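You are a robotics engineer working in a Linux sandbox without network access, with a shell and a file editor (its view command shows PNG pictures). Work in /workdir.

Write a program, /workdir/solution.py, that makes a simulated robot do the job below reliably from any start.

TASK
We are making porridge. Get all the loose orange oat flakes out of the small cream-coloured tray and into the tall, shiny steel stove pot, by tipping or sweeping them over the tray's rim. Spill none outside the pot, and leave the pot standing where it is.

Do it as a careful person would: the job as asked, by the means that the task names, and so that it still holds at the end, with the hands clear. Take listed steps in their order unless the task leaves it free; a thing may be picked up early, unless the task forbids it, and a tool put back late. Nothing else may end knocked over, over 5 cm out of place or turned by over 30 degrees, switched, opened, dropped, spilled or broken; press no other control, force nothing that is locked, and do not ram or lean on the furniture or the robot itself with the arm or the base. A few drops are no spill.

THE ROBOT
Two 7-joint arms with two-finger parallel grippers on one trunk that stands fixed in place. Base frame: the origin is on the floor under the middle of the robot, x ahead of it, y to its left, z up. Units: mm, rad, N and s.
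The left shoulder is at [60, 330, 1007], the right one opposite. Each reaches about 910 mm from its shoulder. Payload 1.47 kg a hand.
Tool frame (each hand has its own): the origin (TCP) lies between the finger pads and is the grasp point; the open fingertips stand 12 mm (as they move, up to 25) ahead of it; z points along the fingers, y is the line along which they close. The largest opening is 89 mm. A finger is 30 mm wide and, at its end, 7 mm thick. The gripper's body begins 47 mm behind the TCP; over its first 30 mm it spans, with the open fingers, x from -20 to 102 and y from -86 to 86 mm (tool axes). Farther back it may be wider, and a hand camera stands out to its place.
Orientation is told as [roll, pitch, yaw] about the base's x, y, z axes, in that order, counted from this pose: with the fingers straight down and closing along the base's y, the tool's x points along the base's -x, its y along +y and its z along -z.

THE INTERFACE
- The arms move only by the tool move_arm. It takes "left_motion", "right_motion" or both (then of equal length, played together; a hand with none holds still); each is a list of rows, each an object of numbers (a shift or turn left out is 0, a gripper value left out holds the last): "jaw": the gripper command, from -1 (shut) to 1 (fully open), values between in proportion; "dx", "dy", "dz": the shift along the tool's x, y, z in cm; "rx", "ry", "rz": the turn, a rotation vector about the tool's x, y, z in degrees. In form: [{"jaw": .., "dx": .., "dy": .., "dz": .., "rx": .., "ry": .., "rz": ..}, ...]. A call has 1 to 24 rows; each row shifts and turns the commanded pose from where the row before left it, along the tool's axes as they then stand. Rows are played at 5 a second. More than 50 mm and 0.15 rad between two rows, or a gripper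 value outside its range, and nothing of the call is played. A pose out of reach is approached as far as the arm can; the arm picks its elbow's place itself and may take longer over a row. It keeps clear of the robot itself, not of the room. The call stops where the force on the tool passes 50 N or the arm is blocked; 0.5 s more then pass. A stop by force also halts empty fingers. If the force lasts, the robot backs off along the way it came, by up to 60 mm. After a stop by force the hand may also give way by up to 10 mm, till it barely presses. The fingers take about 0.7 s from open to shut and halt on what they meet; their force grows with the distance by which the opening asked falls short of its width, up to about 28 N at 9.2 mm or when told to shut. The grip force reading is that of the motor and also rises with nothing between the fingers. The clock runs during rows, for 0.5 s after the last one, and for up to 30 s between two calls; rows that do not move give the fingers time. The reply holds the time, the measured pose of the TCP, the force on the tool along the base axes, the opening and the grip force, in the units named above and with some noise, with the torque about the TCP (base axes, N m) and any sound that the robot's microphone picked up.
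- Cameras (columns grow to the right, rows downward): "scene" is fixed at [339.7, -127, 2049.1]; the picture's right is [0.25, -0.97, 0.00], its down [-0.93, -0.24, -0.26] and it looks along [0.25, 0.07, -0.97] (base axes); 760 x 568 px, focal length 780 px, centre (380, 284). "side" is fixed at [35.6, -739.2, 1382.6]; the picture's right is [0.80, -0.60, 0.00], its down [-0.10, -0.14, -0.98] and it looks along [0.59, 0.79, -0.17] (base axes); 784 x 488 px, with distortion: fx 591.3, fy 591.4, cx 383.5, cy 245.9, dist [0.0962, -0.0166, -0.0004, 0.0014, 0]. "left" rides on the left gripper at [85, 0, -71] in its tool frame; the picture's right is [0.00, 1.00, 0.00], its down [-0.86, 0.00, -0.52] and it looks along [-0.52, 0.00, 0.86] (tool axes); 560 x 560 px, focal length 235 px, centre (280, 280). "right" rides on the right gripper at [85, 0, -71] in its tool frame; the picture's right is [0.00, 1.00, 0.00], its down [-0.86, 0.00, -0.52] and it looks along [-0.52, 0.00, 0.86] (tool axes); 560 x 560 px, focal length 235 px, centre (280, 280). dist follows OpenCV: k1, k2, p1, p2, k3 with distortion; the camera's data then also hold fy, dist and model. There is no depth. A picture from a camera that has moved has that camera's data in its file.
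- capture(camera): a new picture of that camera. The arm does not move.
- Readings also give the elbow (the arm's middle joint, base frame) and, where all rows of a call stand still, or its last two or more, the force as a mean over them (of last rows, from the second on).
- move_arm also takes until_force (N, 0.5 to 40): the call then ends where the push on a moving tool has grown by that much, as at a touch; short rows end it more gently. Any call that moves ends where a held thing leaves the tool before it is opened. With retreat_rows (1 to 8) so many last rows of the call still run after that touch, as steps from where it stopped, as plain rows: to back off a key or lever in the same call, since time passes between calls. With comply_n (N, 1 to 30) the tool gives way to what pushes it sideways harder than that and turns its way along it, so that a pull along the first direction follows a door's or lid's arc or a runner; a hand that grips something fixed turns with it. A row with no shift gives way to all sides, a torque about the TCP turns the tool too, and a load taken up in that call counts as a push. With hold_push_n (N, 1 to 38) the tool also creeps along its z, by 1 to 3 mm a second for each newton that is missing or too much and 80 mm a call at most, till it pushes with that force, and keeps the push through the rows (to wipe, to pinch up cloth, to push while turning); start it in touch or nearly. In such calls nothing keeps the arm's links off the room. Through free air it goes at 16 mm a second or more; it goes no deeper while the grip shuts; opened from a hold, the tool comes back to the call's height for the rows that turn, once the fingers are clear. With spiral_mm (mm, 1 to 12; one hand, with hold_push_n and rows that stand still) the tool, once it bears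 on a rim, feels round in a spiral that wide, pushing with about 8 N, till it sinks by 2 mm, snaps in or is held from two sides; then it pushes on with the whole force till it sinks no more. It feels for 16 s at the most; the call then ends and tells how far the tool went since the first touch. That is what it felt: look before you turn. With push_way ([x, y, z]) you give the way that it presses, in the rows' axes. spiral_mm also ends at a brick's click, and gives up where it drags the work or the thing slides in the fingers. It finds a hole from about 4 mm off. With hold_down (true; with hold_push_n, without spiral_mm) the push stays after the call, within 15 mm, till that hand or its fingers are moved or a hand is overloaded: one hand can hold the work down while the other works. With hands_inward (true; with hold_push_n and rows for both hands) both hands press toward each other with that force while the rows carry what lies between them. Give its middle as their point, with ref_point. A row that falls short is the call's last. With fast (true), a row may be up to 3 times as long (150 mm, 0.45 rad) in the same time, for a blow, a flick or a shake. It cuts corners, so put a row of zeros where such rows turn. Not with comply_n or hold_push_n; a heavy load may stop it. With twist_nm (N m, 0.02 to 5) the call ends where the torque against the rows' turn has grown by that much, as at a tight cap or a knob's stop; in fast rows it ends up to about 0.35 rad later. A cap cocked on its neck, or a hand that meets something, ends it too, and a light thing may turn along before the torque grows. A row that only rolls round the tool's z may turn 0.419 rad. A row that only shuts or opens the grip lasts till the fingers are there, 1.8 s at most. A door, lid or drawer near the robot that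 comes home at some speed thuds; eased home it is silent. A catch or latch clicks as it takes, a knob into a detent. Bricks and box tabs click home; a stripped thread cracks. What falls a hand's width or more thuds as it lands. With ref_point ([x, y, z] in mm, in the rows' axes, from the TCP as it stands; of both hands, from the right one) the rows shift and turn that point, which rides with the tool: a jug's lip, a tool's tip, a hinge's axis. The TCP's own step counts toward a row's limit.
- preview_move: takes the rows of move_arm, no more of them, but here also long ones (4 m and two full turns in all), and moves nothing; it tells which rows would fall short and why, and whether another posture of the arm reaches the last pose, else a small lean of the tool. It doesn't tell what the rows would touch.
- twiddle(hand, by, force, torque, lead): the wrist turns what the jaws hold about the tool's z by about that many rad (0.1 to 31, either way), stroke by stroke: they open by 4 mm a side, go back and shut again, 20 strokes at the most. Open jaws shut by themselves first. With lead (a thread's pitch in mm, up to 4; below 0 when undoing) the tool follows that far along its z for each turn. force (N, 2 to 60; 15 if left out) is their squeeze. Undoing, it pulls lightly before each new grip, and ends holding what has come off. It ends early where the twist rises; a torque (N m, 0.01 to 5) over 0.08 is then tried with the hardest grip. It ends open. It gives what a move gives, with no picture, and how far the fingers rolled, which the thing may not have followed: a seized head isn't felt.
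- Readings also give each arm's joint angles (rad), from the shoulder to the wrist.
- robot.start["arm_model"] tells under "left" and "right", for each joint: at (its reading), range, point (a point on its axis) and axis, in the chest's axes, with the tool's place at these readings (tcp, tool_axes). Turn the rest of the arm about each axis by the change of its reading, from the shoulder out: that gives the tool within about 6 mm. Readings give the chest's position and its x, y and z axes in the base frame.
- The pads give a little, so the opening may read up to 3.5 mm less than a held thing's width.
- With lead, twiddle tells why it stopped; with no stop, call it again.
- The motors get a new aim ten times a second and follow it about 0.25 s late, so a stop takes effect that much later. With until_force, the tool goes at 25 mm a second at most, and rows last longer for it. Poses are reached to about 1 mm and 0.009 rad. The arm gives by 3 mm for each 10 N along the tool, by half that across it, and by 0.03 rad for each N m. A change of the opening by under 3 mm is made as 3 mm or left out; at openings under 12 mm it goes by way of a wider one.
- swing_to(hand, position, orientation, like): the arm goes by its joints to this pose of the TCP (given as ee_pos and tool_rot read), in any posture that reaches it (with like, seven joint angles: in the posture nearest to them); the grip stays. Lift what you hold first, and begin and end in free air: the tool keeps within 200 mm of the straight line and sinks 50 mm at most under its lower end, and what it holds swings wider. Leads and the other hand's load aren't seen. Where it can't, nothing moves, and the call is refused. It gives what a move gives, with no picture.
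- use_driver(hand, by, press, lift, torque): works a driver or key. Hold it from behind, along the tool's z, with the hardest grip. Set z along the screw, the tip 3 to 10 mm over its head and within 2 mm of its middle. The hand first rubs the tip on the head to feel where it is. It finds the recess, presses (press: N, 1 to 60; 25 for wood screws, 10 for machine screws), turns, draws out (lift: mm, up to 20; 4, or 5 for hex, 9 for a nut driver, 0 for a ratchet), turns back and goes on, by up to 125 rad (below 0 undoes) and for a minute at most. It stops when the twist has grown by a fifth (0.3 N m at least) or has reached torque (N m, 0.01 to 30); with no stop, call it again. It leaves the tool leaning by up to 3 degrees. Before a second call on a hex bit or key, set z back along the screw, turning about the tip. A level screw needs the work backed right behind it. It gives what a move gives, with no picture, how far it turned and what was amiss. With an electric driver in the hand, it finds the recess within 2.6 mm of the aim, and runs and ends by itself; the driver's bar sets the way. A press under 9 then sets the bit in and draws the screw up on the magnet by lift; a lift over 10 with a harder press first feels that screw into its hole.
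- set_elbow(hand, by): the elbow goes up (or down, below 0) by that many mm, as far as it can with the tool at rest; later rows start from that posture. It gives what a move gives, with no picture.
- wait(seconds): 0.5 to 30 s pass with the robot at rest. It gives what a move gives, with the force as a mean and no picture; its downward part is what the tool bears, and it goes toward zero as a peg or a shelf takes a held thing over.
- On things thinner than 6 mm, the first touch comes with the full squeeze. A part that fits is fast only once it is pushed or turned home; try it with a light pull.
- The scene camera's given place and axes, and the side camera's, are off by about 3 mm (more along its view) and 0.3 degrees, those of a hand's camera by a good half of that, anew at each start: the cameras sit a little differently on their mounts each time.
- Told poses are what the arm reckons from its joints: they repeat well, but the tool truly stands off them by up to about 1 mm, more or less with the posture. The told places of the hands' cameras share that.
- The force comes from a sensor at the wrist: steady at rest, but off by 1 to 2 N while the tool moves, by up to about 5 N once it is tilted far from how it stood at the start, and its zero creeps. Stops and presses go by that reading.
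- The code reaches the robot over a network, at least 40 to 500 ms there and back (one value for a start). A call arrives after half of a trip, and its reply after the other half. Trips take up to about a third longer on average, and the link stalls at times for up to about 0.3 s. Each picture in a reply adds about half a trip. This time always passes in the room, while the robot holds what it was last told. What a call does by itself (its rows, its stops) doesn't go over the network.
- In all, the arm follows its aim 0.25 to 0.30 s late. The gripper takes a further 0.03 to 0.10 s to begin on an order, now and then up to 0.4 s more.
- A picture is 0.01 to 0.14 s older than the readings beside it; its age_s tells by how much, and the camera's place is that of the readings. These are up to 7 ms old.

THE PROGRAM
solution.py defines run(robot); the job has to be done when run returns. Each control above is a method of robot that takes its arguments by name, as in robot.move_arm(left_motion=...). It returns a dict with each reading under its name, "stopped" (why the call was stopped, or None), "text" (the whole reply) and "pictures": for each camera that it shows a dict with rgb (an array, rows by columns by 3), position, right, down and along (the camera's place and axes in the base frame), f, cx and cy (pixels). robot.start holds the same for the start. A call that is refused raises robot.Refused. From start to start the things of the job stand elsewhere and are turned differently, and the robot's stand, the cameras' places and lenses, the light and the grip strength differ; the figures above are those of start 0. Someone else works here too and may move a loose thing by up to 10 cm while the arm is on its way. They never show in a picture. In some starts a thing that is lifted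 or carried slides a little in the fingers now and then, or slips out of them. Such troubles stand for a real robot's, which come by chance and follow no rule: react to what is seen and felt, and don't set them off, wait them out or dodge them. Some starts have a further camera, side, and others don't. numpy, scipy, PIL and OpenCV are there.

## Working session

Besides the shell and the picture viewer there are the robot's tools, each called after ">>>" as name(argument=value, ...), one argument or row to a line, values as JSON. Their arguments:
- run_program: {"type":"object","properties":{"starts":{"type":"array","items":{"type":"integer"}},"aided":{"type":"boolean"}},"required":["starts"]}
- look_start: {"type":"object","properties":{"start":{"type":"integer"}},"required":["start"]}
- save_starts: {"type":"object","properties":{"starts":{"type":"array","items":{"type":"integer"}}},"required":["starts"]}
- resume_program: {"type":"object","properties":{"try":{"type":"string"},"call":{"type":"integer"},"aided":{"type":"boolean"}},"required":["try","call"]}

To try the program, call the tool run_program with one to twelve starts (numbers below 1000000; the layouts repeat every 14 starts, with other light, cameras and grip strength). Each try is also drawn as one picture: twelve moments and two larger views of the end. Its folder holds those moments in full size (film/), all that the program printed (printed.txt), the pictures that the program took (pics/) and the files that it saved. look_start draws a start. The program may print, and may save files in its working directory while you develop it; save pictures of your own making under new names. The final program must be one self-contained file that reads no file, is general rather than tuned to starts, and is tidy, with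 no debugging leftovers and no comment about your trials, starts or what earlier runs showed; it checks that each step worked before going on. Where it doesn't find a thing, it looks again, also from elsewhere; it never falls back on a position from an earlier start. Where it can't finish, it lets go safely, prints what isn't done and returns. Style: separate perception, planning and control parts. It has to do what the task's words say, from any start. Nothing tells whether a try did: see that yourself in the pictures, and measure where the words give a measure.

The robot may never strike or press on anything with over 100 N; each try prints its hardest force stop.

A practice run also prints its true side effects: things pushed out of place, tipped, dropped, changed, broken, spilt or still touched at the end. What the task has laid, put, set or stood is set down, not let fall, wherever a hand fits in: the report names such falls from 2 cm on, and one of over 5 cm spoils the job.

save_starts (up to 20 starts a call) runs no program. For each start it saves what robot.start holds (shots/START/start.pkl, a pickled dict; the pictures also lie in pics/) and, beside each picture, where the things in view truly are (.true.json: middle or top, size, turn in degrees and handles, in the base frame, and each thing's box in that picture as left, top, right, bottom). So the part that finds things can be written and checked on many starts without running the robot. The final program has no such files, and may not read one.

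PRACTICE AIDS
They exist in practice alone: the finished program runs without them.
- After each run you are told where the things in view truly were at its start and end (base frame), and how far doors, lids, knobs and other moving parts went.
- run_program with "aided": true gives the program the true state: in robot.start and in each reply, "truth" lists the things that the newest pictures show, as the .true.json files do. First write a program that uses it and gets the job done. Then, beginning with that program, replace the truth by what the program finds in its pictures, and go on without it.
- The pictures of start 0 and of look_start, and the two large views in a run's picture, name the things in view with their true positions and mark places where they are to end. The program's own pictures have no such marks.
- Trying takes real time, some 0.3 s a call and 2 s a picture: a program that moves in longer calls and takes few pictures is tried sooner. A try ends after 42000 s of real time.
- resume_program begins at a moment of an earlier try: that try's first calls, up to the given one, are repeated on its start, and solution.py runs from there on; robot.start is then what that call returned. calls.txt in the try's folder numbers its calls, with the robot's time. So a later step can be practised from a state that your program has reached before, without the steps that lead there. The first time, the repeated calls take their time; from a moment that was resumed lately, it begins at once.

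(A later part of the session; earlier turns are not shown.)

>>> run_program(
  starts=[0,11,6],
)

```text
start 0: the program ran to its end; ended at 116 s after 47 calls; force stops 0; side effects: none; picture: runs/006_start0/film.png
truly, at the start (base frame, mm): nut tray middle [669.0, 135.0, 921.0], turned 80.0 degrees; steel stove pot middle [678.0, -226.0, 999.0], turned 0.0 degrees
truly, at the end (base frame, mm): nut tray middle [670.0, 134.0, 921.0], turned 80.0 degrees; steel stove pot middle [678.0, -226.0, 999.0], turned 0.0 degrees; capsule coffee machine capsule lid middle [735.0, -540.0, 1184.0], turned to -0.0 degrees (shut 0.0, open 75.0)
truly, parts that move: hob front left dial turns from -165 (shut) to 0 (open) degrees: 0 at the start, 0 to 0 on the way, 0 at the end; hob back left dial turns from -165 (shut) to 0 (open) degrees: 0 at the start, 0 to 0 on the way, 0 at the end; hob back right dial turns from -165 (shut) to 0 (open) degrees: 0 at the start, 0 to 0 on the way, 0 at the end; hob front right dial turns from -165 (shut) to 0 (open) degrees: 0 at the start, 0 to 0 on the way, 0 at the end; cooker hood pull-out screen slides from 0 (shut) to 160 (open) mm: 0 at the start, 0 to 0 on the way, 0 at the end; capsule coffee machine capsule lid turns from 0 (shut) to 75 (open) degrees: -0 at the start, -0 to -0 on the way, -0 at the end
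4 
tilt 80.0
grip 0.71 1.4 [-0.1  0.8  0.8] [ 0.2 -0.  -0. ]
pot [ 653.5 -225.4 1094. ] [(37, 50, 49.7, [653.5, -225.4])]
    59.5 r 20 [650.5, -241.6, 1206.1] [0.286, -0.019, -0.396, 1.785, 1.159, 1.009, 0.714] [0.0, 0.1, -2.6] 2.9 24.7 
tilt 92.0
grip 0.72 0.6 [ 0.1  0.  -0.2] [0.2 0.  0.4]
    64.8 r 20 [647.2, -264.8, 1191.3] [0.234, 0.0, -0.449, 1.878, 1.424, 1.133, 0.559] [0.5, 0.3, -2.3] 2.9 25.1 
tilt 104.0
grip 0.76 1.7 [ 0.7 -0.1 -1.1] [ 0.2 -0.6  0.6]
    70.5 r 22 [645.7, -291.8, 1181.4] [0.161, 0.068, -0.496, 1.939, 1.658, 1.34, 0.475] [0.2, 0.1, -2.2] 2.9 24.8 
tilt 118.0
grip 0.69 2.5 [-0.3  0.1  1.7] [0.3 0.  0.5]
    75.1 r 17 [641.8, -317.2, 1182.0] [0.195, 0.154, -0.621, 2.021, 1.927, 1.587, 0.45] [0.6, 0.3, -2.6] 3.2 25.2 
tilt 135.0
grip 0.84 2.0 [-0.9  0.6  1.2] [-0.1  0.6 -0.3]
    79.2 r 15 [651.7, -228.2, 1220.4] [0.394, -0.019, -0.452, 1.721, 1.009, 0.981, 0.819] [0.3, -0.1, -2.0] 2.9 24.8 
    83.0 r 15 [637.8, -136.4, 1242.0] [0.653, 0.22, -0.342, 1.159, -0.066, 1.312, 1.377] [-0.2, 0.3, -2.4] 2.9 25.0 
grip 0.87 0.6 [-0.   0.3  0.3] [0.1 0.1 0. ]
flakes left 0 0.17
    88.0 r 19 [612.9, -19.7, 1207.7] [0.579, 0.093, -0.194, 1.543, 0.539, 0.908, 0.056] [-0.1, -0.1, -2.0] 2.9 25.1 
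    92.6 r 19 [588.9, 97.8, 1172.2] [0.595, 0.38, -0.098, 1.197, 0.621, 1.148, -1.014] [-0.2, 0.1, -2.1] 3.2 25.2 
    95.8 r 12 [617.6, 111.9, 992.4] [0.562, 0.517, -0.01, 1.477, 0.757, 0.785, -1.285] [-0.2, 0.2, -2.2] 3.2 25.0 
grip 0.9 1.1 [ 0.2 -0.1  0.6] [ 0.2 -0.1  0.1]
    98.7 r 9 [616.5, 113.4, 959.1] [0.553, 0.548, 0.014, 1.517, 0.792, 0.723, -1.342] [-0.5, -0.1, -2.2] 3.2 25.7 
    101.0 r 9 [617.2, 112.8, 947.8] [0.579, 0.56, -0.017, 1.524, 0.831, 0.716, -1.375] [0.1, 0.2, -1.1] 2.9 25.5 stopped in row 8 (right hand): the force on the tool changed by as much as was asked; the commanded pose now lies on the row's line, as far along as the tool got
    102.6 r 3 [617.2, 112.8, 947.8] [0.579, 0.562, -0.017, 1.524, 0.831, 0.716, -1.375] [-0.3, 0.2, -0.7] 27.9 0.1 
    106.0 r 13 [595.8, 101.1, 1163.4] [0.567, 0.408, -0.061, 1.182, 0.609, 1.136, -1.014] [-0.3, -0.2, -0.5] 27.9 0.0 
    110.6 r 19 [467.0, -179.8, 1235.3] [0.061, -0.648, 0.358, 2.173, -0.344, 0.871, 1.208] [0.5, 0.6, -0.8] 27.9 0.1 
    115.2 r 19 [339.1, -459.4, 1306.8] [-0.506, -0.227, 0.049, 1.23, 0.017, 2.142, 1.993] [-0.3, 0.4, -0.1] 27.9 0.0 
survey [528. -38. 904.] [ 651.5 -229.7 1094. ] [668.1 131.3] 79.5 0 0.0 0.22
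plan None
Done: the tray is empty and back in its place.

start 11: the program ran to its end; ended at 250 s after 106 calls; force stops 0; side effects: none; picture: runs/006_start11/film.png
truly, at the start (base frame, mm): nut tray middle [733.0, 130.0, 921.0], turned 72.0 degrees; steel stove pot middle [702.0, -90.0, 999.0], turned -162.0 degrees
truly, at the end (base frame, mm): nut tray middle [733.0, 127.0, 921.0], turned 72.0 degrees; steel stove pot middle [702.0, -90.0, 999.0], turned -162.0 degrees
truly, parts that move: hob front left dial turns from -165 (shut) to 0 (open) degrees: 0 at the start, 0 to 0 on the way, 0 at the end; hob back left dial turns from -165 (shut) to 0 (open) degrees: 0 at the start, 0 to 0 on the way, 0 at the end; hob back right dial turns from -165 (shut) to 0 (open) degrees: 0 at the start, 0 to 0 on the way, 0 at the end; hob front right dial turns from -165 (shut) to 0 (open) degrees: 0 at the start, 0 to 0 on the way, 0 at the end; cooker hood pull-out screen slides from 0 (shut) to 160 (open) mm: 0 at the start, 0 to 0 on the way, 0 at the end; capsule coffee machine capsule lid turns from 0 (shut) to 75 (open) degrees: -0 at the start, -0 to -0 on the way, -0 at the end
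0000000e+00,  0.00000000e+00,  1.00000000e+00,
         9.39000000e+02],
       [ 0.00000000e+00,  0.00000000e+00,  0.00000000e+00,
         1.00000000e+00]]))
    209.3 l 3 [339.3, 459.6, 1306.6] [-1.731, -0.414, 0.749, 1.213, 0.347, 2.208, 1.63] [-0.2, 0.2, -0.1] 28.1 0.1 
    213.6 l 17 [505.1, 334.8, 1238.3] [-1.332, -0.169, 1.042, 1.363, 0.36, 1.77, 0.569] [-0.2, 0.3, 0.1] 28.1 0.0 
    217.8 l 17 [670.6, 209.3, 1168.5] [-0.703, 0.557, 1.236, 1.192, -0.318, 1.349, -0.525] [0.3, 0.5, 0.1] 28.1 0.1 
tray (array([670.7, 147.9]), np.float64(38.3)) 0.98 1.6
confirm pot None []
confirm pot [ 722.2  -79.4 1094. ] [(85, 120, 49.2, [722.2, -79.4]), (26, 120, 48.8, [706.8, -154.5]), (25, 120, 51.7, [701.6, -142.9])]
    221.9 l 12 [718.5, 197.0, 989.9] [-0.667, 0.747, 1.11, 1.48, -0.468, 0.937, -0.492] [0.2, 0.4, -0.3] 28.1 0.0 
tray (array([671. , 148.5]), np.float64(38.2)) 0.96 -0.9
    225.5 l 12 [718.5, 199.2, 944.2] [-0.667, 0.785, 1.066, 1.552, -0.497, 0.84, -0.499] [0.1, 0.3, 0.0] 28.1 0.0 
    227.1 l 3 [718.6, 199.1, 944.2] [-0.66, 0.782, 1.061, 1.548, -0.499, 0.845, -0.496] [-0.2, 0.5, 1.1] 2.9 25.1 
calibrate [0.1 0.1 1. ] 0.89 [-0.9  0.2  0.5] [-0.   0.2 -0.2]
    229.1 l 5 [718.5, 199.5, 956.3] [-0.661, 0.768, 1.072, 1.532, -0.489, 0.869, -0.499] [0.1, 0.6, -1.9] 2.9 24.7 
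grip 0.85 0.9 [-0.3  0.1  0.4] [ 0.1  0.1 -0.2]
    232.7 l 12 [746.9, 194.0, 956.9] [-0.435, 0.661, 0.813, 1.517, -0.59, 0.749, 0.195] [0.2, 0.3, -1.4] 2.9 25.2 
grip 0.89 1.1 [-0.2  0.   0.4] [ 0.3  0.2 -0.1]
    234.5 l 3 [746.7, 194.6, 956.3] [-0.428, 0.661, 0.806, 1.513, -0.597, 0.756, 0.197] [0.3, 0.4, -1.6] 2.9 25.6 
    236.8 l 9 [747.1, 193.7, 944.5] [-0.421, 0.674, 0.792, 1.525, -0.604, 0.731, 0.204] [0.3, 0.6, -0.7] 2.9 24.7 stopped in row 8 (left hand): the force on the tool changed by as much as was asked; the commanded pose now lies on the row's line, as far along as the tool got
    238.3 l 3 [747.2, 193.7, 944.5] [-0.421, 0.674, 0.792, 1.525, -0.604, 0.73, 0.204] [0.2, 0.6, -0.3] 28.1 0.0 
    241.9 l 14 [701.8, 202.0, 1164.4] [-0.471, 0.454, 0.942, 1.206, -0.398, 1.216, 0.072] [0.0, 0.7, -0.5] 28.1 0.1 
    245.6 l 14 [522.2, 331.8, 1236.7] [-0.857, -0.365, 0.744, 1.653, 0.04, 1.368, 1.005] [0.2, 0.7, -0.2] 28.1 0.0 
    249.1 l 14 [339.4, 459.5, 1307.9] [-1.208, -0.281, 0.52, 1.223, 0.164, 2.155, 1.827] [0.1, 0.8, -0.2] 28.1 0.0 
survey [580. -30. 904.] [ 722.1  -79.4 1094. ] [730.6 130.5] 71.7 0 0.0 0.24
plan None
Done: the tray is empty and back in its place.

start 6: the program ran to its end; ended at 101 s after 44 calls; force stops 0; side effects: none; picture: runs/006_start6/film.png
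truly, at the start (base frame, mm): nut tray middle [678.0, 111.0, 921.0], turned -111.0 degrees; steel stove pot middle [642.0, -202.0, 999.0], turned -81.0 degrees
truly, at the end (base frame, mm): nut tray middle [678.0, 112.0, 921.0], turned -111.0 degrees; steel stove pot middle [642.0, -202.0, 999.0], turned -81.0 degrees; capsule coffee machine capsule lid middle [735.0, -590.0, 1184.0], turned to -0.0 degrees (shut 0.0, open 75.0)
truly, parts that move: hob front left dial turns from -165 (shut) to 0 (open) degrees: 0 at the start, 0 to 0 on the way, 0 at the end; hob back left dial turns from -165 (shut) to 0 (open) degrees: 0 at the start, 0 to 0 on the way, 0 at the end; hob back right dial turns from -165 (shut) to 0 (open) degrees: 0 at the start, 0 to 0 on the way, 0 at the end; hob front right dial turns from -165 (shut) to 0 (open) degrees: 0 at the start, 0 to 0 on the way, 0 at the end; capsule coffee machine capsule lid turns from 0 (shut) to 75 (open) degrees: -0 at the start, -0 to -0 on the way, -0 at the end; cooker hood pull-out screen slides from 0 (shut) to 160 (open) mm: 0 at the start, 0 to 0 on the way, 0 at the end; capsule coffee machine espresso key slides from 0 (shut) to 2 (open) mm: -0 at the start, -0 to -0 on the way, -0 at the end
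9, 1231.2] [0.436, 0.305, -0.07, 1.161, -0.621, 1.258, -0.803] [-0.3, -0.2, -0.8] 2.7 25.3 
tilt 70.0
grip 0.77 4.8 [-2.3 -1.1  3. ] [-0.2  1.3  0.3]
pot None []
    50.9 r 19 [692.3, -185.1, 1218.5] [0.55, 0.361, -0.086, 1.159, -0.824, 1.335, -0.74] [-0.3, -0.3, -1.1] 2.7 24.8 
tilt 80.0
grip 0.85 1.1 [-0.2 -0.2 -0. ] [0.2 0.5 0. ]
pot None []
    55.8 r 20 [690.7, -156.6, 1208.4] [0.656, 0.435, -0.108, 1.148, -1.007, 1.412, -0.707] [-0.4, -0.2, -0.9] 2.7 25.0 
tilt 92.0
grip 0.79 1.5 [ 0.  -1.2 -0.1] [ 0.2 -0.  -0. ]
    60.8 r 20 [687.0, -133.1, 1192.7] [0.747, 0.504, -0.138, 1.171, -1.169, 1.48, -0.689] [-0.5, -0.3, -1.0] 2.7 25.4 
tilt 104.0
grip 0.73 3.4 [ 0.5  1.4 -2. ] [ 0.4  0.4 -0.5]
    66.4 r 23 [684.9, -109.1, 1183.2] [0.836, 0.599, -0.187, 1.178, -1.339, 1.557, -0.689] [-0.6, 0.0, -0.8] 3.1 24.9 
tilt 118.0
grip 0.66 1.2 [ 0.5 -0.2 -0.7] [-0.2 -0.4 -0.3]
    70.7 r 17 [681.9, -82.4, 1183.4] [0.918, 0.693, -0.253, 1.194, -1.52, 1.627, -0.747] [-0.7, -0.1, -0.9] 3.1 25.4 
tilt 135.0
grip 0.82 2.2 [ 0.2 -0.9  0.4] [-0.1 -0.7  0.5]
    74.5 r 15 [691.1, -172.1, 1223.0] [0.599, 0.405, -0.093, 1.115, -0.904, 1.391, -0.745] [-0.3, 0.2, -1.3] 2.7 24.8 
    78.1 r 15 [697.3, -277.0, 1239.3] [0.096, 0.232, -0.047, 1.185, 0.091, 1.173, -1.028] [-0.7, -0.2, -0.7] 2.7 25.6 
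grip 0.84 3.7 [ 1.5 -0.5  1.9] [ 0.  -0.1  0.6]
flakes left 0 0.17
    83.6 r 22 [619.7, 31.4, 1170.8] [0.738, 0.405, 0.091, 1.185, -0.813, 1.29, 1.309] [-0.7, -0.1, -1.0] 3.1 25.1 
    86.6 r 12 [640.3, 52.8, 991.0] [0.74, 0.545, 0.044, 1.438, -0.935, 1.004, 1.607] [-0.4, -0.1, -0.6] 3.1 25.1 
grip 0.9 3.5 [-2.2  0.2  1.3] [-0.4 -0.  -0.2]
    89.2 r 9 [640.4, 52.4, 960.9] [0.745, 0.571, 0.03, 1.478, -0.969, 0.953, 1.67] [-0.6, 0.0, -0.4] 3.1 25.5 
    91.3 r 9 [640.7, 53.3, 947.6] [0.744, 0.586, 0.026, 1.487, -0.974, 0.932, 1.689] [-0.4, -0.4, 1.6] 2.7 25.6 stopped in row 8 (right hand): the force on the tool changed by as much as was asked; the commanded pose now lies on the row's line, as far along as the tool got
    93.0 r 3 [640.7, 53.3, 947.7] [0.744, 0.586, 0.026, 1.487, -0.974, 0.932, 1.689] [-0.4, -0.4, 0.7] 28.1 0.0 
    96.2 r 13 [622.8, 34.6, 1164.2] [0.749, 0.419, 0.072, 1.182, -0.801, 1.274, 1.316] [-0.3, 0.2, 0.3] 28.1 0.1 
    101.1 r 21 [340.7, -459.8, 1307.1] [0.4, -0.288, -0.555, 1.223, -0.18, 2.155, 2.204] [0.1, 0.1, 0.0] 28.1 0.0 
survey [534. -78. 904.] [ 638.9 -173.6 1094. ] [680.  116.6] 68.7 0 0.0 0.26
plan None
Done: the tray is empty and back in its place.
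```

```bash
cd /workdir; for s in 0 11 6; do echo == $s; grep -v '^    [0-9]' runs/006_start$s/printed.txt | cut -c1-260; done
```

```text
== 0
survey [528. -38. 904.] [ 651.5 -229.7 1094. ] [667.3 132. ] 79.5 5627 -1.0 0.97
plan Plan(hand='right', grasp=Grasp(normal=array([0., 1., 0.]), ahead=array([ 1., -0., -0.]), lean=np.float64(0.6981317007977318), depth=21.0), roll=np.float64(-1.7530020855988426), cost=np.float64(2.0914455918018966), pour=Pour(corner=array([ 1., -1.]), headi
tray (array([670.1, 134.1]), np.float64(79.7)) 0.97 2.8
confirm pot None []
confirm pot [ 651.6 -229.8 1094. ] [(101, 120, 49.3, [651.6, -229.8]), (25, 120, 48.9, [740.5, -269.7]), (23, 120, 48.0, [709.1, -119.7])]
tray (array([669.6, 134.2]), np.float64(79.6)) 0.97 2.1
calibrate [-0.4  0.1 -2. ] 0.9 [ 1.6  0.4 -1.5] [-0.2 -0.2 -0.2]
grip 0.88 0.8 [ 0.2 -0.1  0.6] [-0.  -0.1  0.1]
grip 0.79 1.2 [ 0.8 -0.3  0.8] [-0.  -0.3  0.3]
pour 1.92 Pour(corner=array([ 1., -1.]), heading=np.float64(-1.6755160819145565), swing=np.float64(0.0))
grip 0.9 0.9 [0.  0.3 0.5] [0.2 0.1 0.1]
pot [ 652.6 -226.1 1094. ] [(37, 44, 49.5, [652.6, -226.1])]
tilt 55.0
grip 0.77 1.0 [0.2 0.3 0.7] [ 0.  -0.1  0. ]
pot [ 653.1 -226.7 1094. ] [(53, 62, 49.0, [653.1, -226.7])]
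tilt 70.0
grip 0.76 1.3 [0.  0.5 1. ] [ 0.  -0.1  0. ]
pot [ 653.5 -226.6 1094. ] [(22, 65, 46.8, [772.9, -252.6]), (32, 51, 49.1, [653.5, -226.6])]
tilt 80.0
grip 0.71 1.4 [-0.1  0.8  0.8] [ 0.2 -0.  -0. ]
pot [ 653.5 -225.4 1094. ] [(37, 50, 49.7, [653.5, -225.4])]
tilt 92.0
grip 0.72 0.6 [ 0.1  0.  -0.2] [0.2 0.  0.4]
tilt 104.0
grip 0.76 1.7 [ 0.7 -0.1 -1.1] [ 0.2 -0.6  0.6]
tilt 118.0
grip 0.69 2.5 [-0.3  0.1  1.7] [0.3 0.  0.5]
tilt 135.0
grip 0.84 2.0 [-0.9  0.6  1.2] [-0.1  0.6 -0.3]
grip 0.87 0.6 [-0.   0.3  0.3] [0.1 0.1 0. ]
flakes left 0 0.17
grip 0.9 1.1 [ 0.2 -0.1  0.6] [ 0.2 -0.1  0.1]
survey [528. -38. 904.] [ 651.5 -229.7 1094. ] [668.1 131.3] 79.5 0 0.0 0.22
plan None
Done: the tray is empty and back in its place.
== 11
survey [580. -30. 904.] [ 721.7  -80.  1094. ] [730.7 133.5] 71.5 6331 -1.0 0.83
plan Plan(hand='left', grasp=Grasp(normal=array([1., 0., 0.]), ahead=array([-0., -1., -0.]), lean=np.float64(0.8377580409572782), depth=24.0), roll=np.float64(2.8249159359593543), cost=np.float64(4.891426554727164), pour=None, goal=array([[ 7.85983677e-01, -6.
         6.70000000e+02],
       [ 6.18247248e-01,  7.85983677e-01,  0.00000000e+00,
         1.50000000e+02],
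       [ 0.00000000e+00,  0.00000000e+00,  1.00000000e+00,
         9.39000000e+02],
       [ 0.00000000e+00,  0.00000000e+00,  0.00000000e+00,
         1.00000000e+00]]))
tray (array([735.1, 127.3]), np.float64(71.5)) 0.98 7.3
confirm pot None []
confirm pot [ 721.8  -80.1 1094. ] [(79, 120, 48.9, [721.8, -80.1]), (21, 120, 49.2, [703.7, -151.5]), (20, 120, 48.7, [697.3, -140.3])]
tray (array([734.2, 126.8]), np.float64(71.4)) 0.91 4.4
calibrate [-0.2 -0.7 -4.1] 0.93 [ 2.4 -0.8 -2.3] [-0.2  0.1 -0.1]
grip 0.96 1.3 [ 0.3 -0.   0.7] [ 0.1 -0.5  0.1]
grip 0.93 1.9 [0.6 0.2 0.6] [ 0.2 -1.1 -0. ]
survey [580. -30. 904.] [ 721.6  -80.  1094. ] [666.2 154.9] 38.2 6264 -1.0 0.84
plan Plan(hand='right', grasp=Grasp(normal=array([0., 1., 0.]), ahead=array([ 1., -0., -0.]), lean=np.float64(0.9599310885968813), depth=21.0), roll=np.float64(-1.6085710513596438), cost=np.float64(1.7322067860630606), pour=Pour(corner=array([ 1., -1.]), headi
tray (array([668.2, 148.7]), np.float64(38.2)) 1.0 3.2
confirm pot None []
confirm pot [ 721.7  -80.  1094. ] [(92, 120, 48.9, [721.7, -80.0]), (17, 120, 50.0, [704.8, -151.7]), (23, 120, 47.9, [696.7, -141.0])]
tray (array([669.6, 148.4]), np.float64(38.2)) 0.95 2.8
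calibrate [-0.7  0.9 -2.8] 0.96 [ 1.4  1.2 -1.9] [-0.6 -0.3 -0.2]
grip 0.96 1.1 [-0.2  0.2  0.3] [ 0.1 -0.3  0. ]
grip 0.94 1.1 [ 0.1 -0.2  0.4] [-0.  -0.5 -0. ]
pour 1.57 Pour(corner=array([ 1., -1.]), heading=np.float64(-1.2566370614359172), swing=np.float64(0.0))
grip 0.83 1.1 [-0.1  0.3  0.2] [ 0.2 -0.4  0. ]
pot [ 722.6  -81.8 1094. ] [(52, 52, 48.9, [722.6, -81.8])]
tilt 55.0
grip 0.93 1.0 [-0.2  0.3  0.4] [ 0.1 -0.4 -0.1]
pot [ 722.9  -82.  1094. ] [(63, 70, 48.9, [722.9, -82.0])]
tilt 70.0
grip 0.8 2.0 [-1.1  0.6  0.2] [0.3 0.4 0.1]
pot [ 722.8  -82.2 1094. ] [(58, 75, 49.3, [722.8, -82.2])]
tilt 80.0
grip 0.76 1.7 [-0.4  1.   0.7] [ 0.3 -0.2  0. ]
pot [ 723.3  -82.2 1094. ] [(55, 71, 49.3, [723.3, -82.2]), (24, 101, 46.7, [830.4, -41.9]), (23, 120, 48.7, [845.0, -37.6])]
tilt 92.0
grip 0.77 2.9 [-0.8  1.5  2.1] [0.  0.  0.2]
tilt 104.0
grip 0.75 1.5 [-1.   0.4  0.9] [-0.1  0.  -0.3]
tilt 118.0
grip 0.7 2.0 [-1.   0.4  1.5] [-0.2  0.  -0.6]
tilt 135.0
grip 0.78 1.5 [-0.4  0.2  1.1] [-0.2 -0.2 -0.2]
grip 0.9 1.7 [-1.1  0.3  0.4] [0.1 0.5 0.1]
flakes left 436 0.82
tilt 55.0
grip 0.9 1.1 [-0.   0.3  0.3] [ 0.1 -0.4  0. ]
pot [ 722.6  -81.7 1094. ] [(62, 69, 49.0, [722.6, -81.7])]
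tilt 70.0
grip 0.76 1.8 [-1.   0.5  0.3] [0.2 0.4 0.2]
pot [ 723.  -82. 1094.] [(63, 74, 49.4, [723.0, -82.0])]
tilt 80.0
grip 0.81 2.1 [-0.9  0.9  0.6] [0.3 0.3 0.1]
pot [ 722.9  -81.6 1094. ] [(59, 70, 49.6, [722.9, -81.6]), (23, 120, 49.5, [848.8, -38.8]), (26, 101, 46.5, [831.8, -41.6])]
tilt 92.0
grip 0.76 2.8 [-0.8  1.4  1.7] [0.2 0.1 0.3]
tilt 104.0
grip 0.73 1.4 [-0.6  0.4  0.9] [-0.  -0.2 -0.2]
tilt 118.0
grip 0.71 2.2 [ 0.  -0.2 -1.6] [-0.1 -0.5  0.6]
tilt 155.0
grip 0.98 2.0 [-0.6  0.3  1.4] [-0.4 -0.3 -0.3]
grip 0.89 1.9 [-1.3  0.3  0.4] [0.1 0.6 0.1]
flakes left 0 0.19
grip 0.94 1.1 [-0.2  0.2  0.3] [ 0.3 -0.3 -0. ]
survey [580. -30. 904.] [ 722.1  -79.4 1094. ] [667.5 156. ] 38.3 0 0.0 0.25
plan Plan(hand='left', grasp=Grasp(normal=array([1., 0., 0.]), ahead=array([-0., -1., -0.]), lean=np.float64(0.4363323129985824), depth=24.0), roll=np.float64(-3.34620052428481), cost=np.float64(0.5084164325726356), pour=None, goal=array([[ 3.17777437e-01, -9.
         7.33874997e+02],
       [ 9.48165334e-01,  3.17777437e-01,  0.00000000e+00,
         1.27252841e+02],
       [ 0.00000000e+00,  0.00000000e+00,  1.00000000e+00,
         9.39000000e+02],
       [ 0.00000000e+00,  0.00000000e+00,  0.00000000e+00,
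         1.00000000e+00]]))
tray (array([670.7, 147.9]), np.float64(38.3)) 0.98 1.6
confirm pot None []
confirm pot [ 722.2  -79.4 1094. ] [(85, 120, 49.2, [722.2, -79.4]), (26, 120, 48.8, [706.8, -154.5]), (25, 120, 51.7, [701.6, -142.9])]
tray (array([671. , 148.5]), np.float64(38.2)) 0.96 -0.9
calibrate [0.1 0.1 1. ] 0.89 [-0.9  0.2  0.5] [-0.   0.2 -0.2]
grip 0.85 0.9 [-0.3  0.1  0.4] [ 0.1  0.1 -0.2]
grip 0.89 1.1 [-0.2  0.   0.4] [ 0.3  0.2 -0.1]
survey [580. -30. 904.] [ 722.1  -79.4 1094. ] [730.6 130.5] 71.7 0 0.0 0.24
plan None
Done: the tray is empty and back in its place.
== 6
survey [534. -78. 904.] [ 639.  -173.8 1094. ] [680.  115.6] 68.6 6374 1.0 0.86
plan Plan(hand='right', grasp=Grasp(normal=array([-1.,  0.,  0.]), ahead=array([ 0., -1.,  0.]), lean=np.float64(0.8377580409572782), depth=24.0), roll=np.float64(-3.514645960578627), cost=np.float64(2.2604697365404283), pour=Pour(corner=array([ 1., -1.]), hea
tray (array([678.4, 112.1]), np.float64(68.6)) 0.89 0.8
confirm pot [ 637.  -178.2 1094. ] [(75, 97, 49.2, [637.0, -178.2]), (22, 120, 48.1, [726.7, -214.9])]
tray (array([677.8, 111.7]), np.float64(68.6)) 0.94 0.2
calibrate [-0.7 -1.7  0.2] 0.97 [ 0.7 -1.8  1.4] [-0.  -0.2  0.2]
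grip 0.95 0.9 [-0.2 -0.   0.2] [-0.1 -0.5  0.2]
grip 0.9 0.8 [-0.3  0.1 -0.1] [-0.2 -0.3  0.2]
pour 1.91 Pour(corner=array([ 1., -1.]), heading=np.float64(1.6755160819145565), swing=np.float64(0.0))
grip 0.84 2.2 [ 0.  -0.3  1.2] [ 0.2 -1.2  0.5]
pot [ 637.5 -179.9 1094. ] [(41, 43, 49.3, [637.5, -179.9])]
tilt 55.0
grip 0.77 1.6 [-0.8 -0.5  1. ] [-0.1  0.1  0.5]
pot [ 637.6 -179.4 1094. ] [(34, 41, 49.1, [637.6, -179.4])]
tilt 70.0
grip 0.77 4.8 [-2.3 -1.1  3. ] [-0.2  1.3  0.3]
pot None []
tilt 80.0
grip 0.85 1.1 [-0.2 -0.2 -0. ] [0.2 0.5 0. ]
pot None []
tilt 92.0
grip 0.79 1.5 [ 0.  -1.2 -0.1] [ 0.2 -0.  -0. ]
tilt 104.0
grip 0.73 3.4 [ 0.5  1.4 -2. ] [ 0.4  0.4 -0.5]
tilt 118.0
grip 0.66 1.2 [ 0.5 -0.2 -0.7] [-0.2 -0.4 -0.3]
tilt 135.0
grip 0.82 2.2 [ 0.2 -0.9  0.4] [-0.1 -0.7  0.5]
grip 0.84 3.7 [ 1.5 -0.5  1.9] [ 0.  -0.1  0.6]
flakes left 0 0.17
grip 0.9 3.5 [-2.2  0.2  1.3] [-0.4 -0.  -0.2]
survey [534. -78. 904.] [ 638.9 -173.6 1094. ] [680.  116.6] 68.7 0 0.0 0.26
plan None
Done: the tray is empty and back in its place.
```

View /workdir/runs/006_start11/film.png

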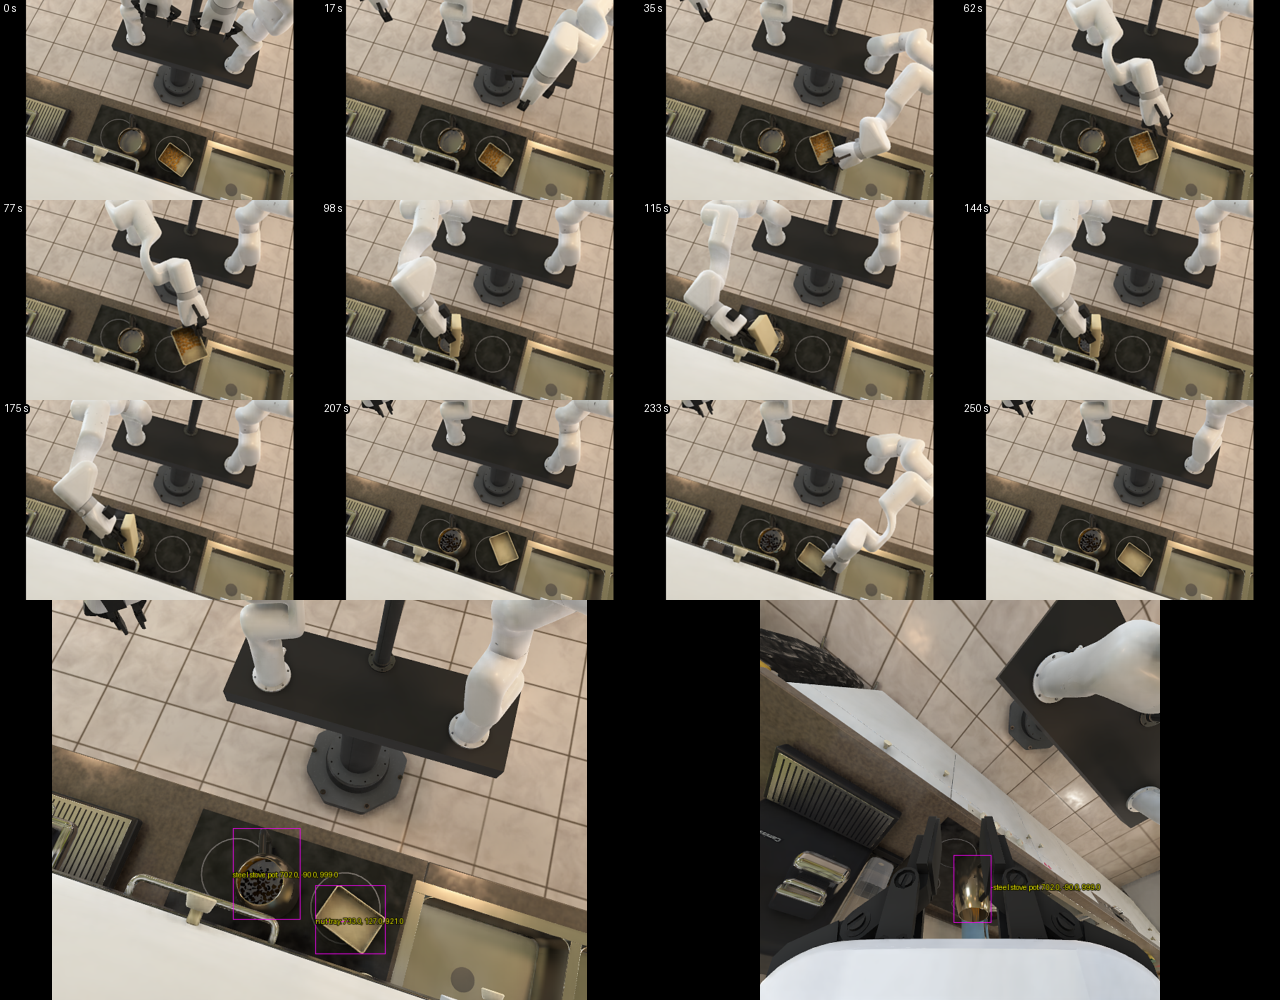

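```bash
cd /workdir; cat > mont.py <<'EOF'
import sys,glob,cv2,numpy as np,os
# mont.py run first last [size] : montage of the hand pictures
run=sys.argv[1];a,b=int(sys.argv[2]),int(sys.argv[3]);crop=len(sys.argv)>4
fs=[f for f in sorted(glob.glob(f'runs/{run}/pics/*.png')) if ('left' in f or 'right' in f) and a<=int(os.path.basename(f)[:3])<=b]
ims=[]
for f in fs:
    im=cv2.imread(f)
    im=cv2.resize(im[60:490,65:495] if crop else im,(430,430),interpolation=cv2.INTER_AREA)
    cv2.putText(im,os.path.basename(f)[:-4],(5,20),0,.6,(0,255,0),2);ims.append(im)
while len(ims)%4: ims.append(0*ims[0])
cv2.imwrite('v.png',np.vstack([np.hstack(ims[i:i+4]) for i in range(0,len(ims),4)]));print(len(fs))
EOF
ls runs/006_start11/pics/*.png | xargs -n1 basename | tr '\n' ' '; ls runs/006_start6/pics/*.png | xargs -n1 basename | tr '\n' ' '; python3 mont.py 006_start11 40 76 c; cp v.png v2.png; python3 mont.py 006_start6 10 40 c
```

```text
000_left.png 000_right.png 000_scene.png 000_side.png 001_scene.png 008_left.png 009_scene.png 011_left.png 015_left.png 017_left.png 020_left.png 029_scene.png 033_right.png 034_scene.png 036_right.png 040_right.png 042_right.png 045_right.png 048_right.png 052_right.png 054_right.png 057_right.png 060_right.png 062_right.png 065_right.png 068_right.png 072_right.png 076_right.png 078_right.png 081_right.png 083_right.png 086_right.png 088_right.png 092_right.png 096_right.png 100_right.png 109_scene.png 114_left.png 115_scene.png 117_left.png 120_left.png 122_left.png 125_left.png 133_scene.png 000_left.png 000_right.png 000_scene.png 000_side.png 001_scene.png 008_right.png 011_right.png 014_right.png 017_right.png 019_right.png 022_right.png 026_right.png 028_right.png 031_right.png 033_right.png 036_right.png 039_right.png 041_right.png 045_right.png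 049_right.png 057_scene.png 13
11
```

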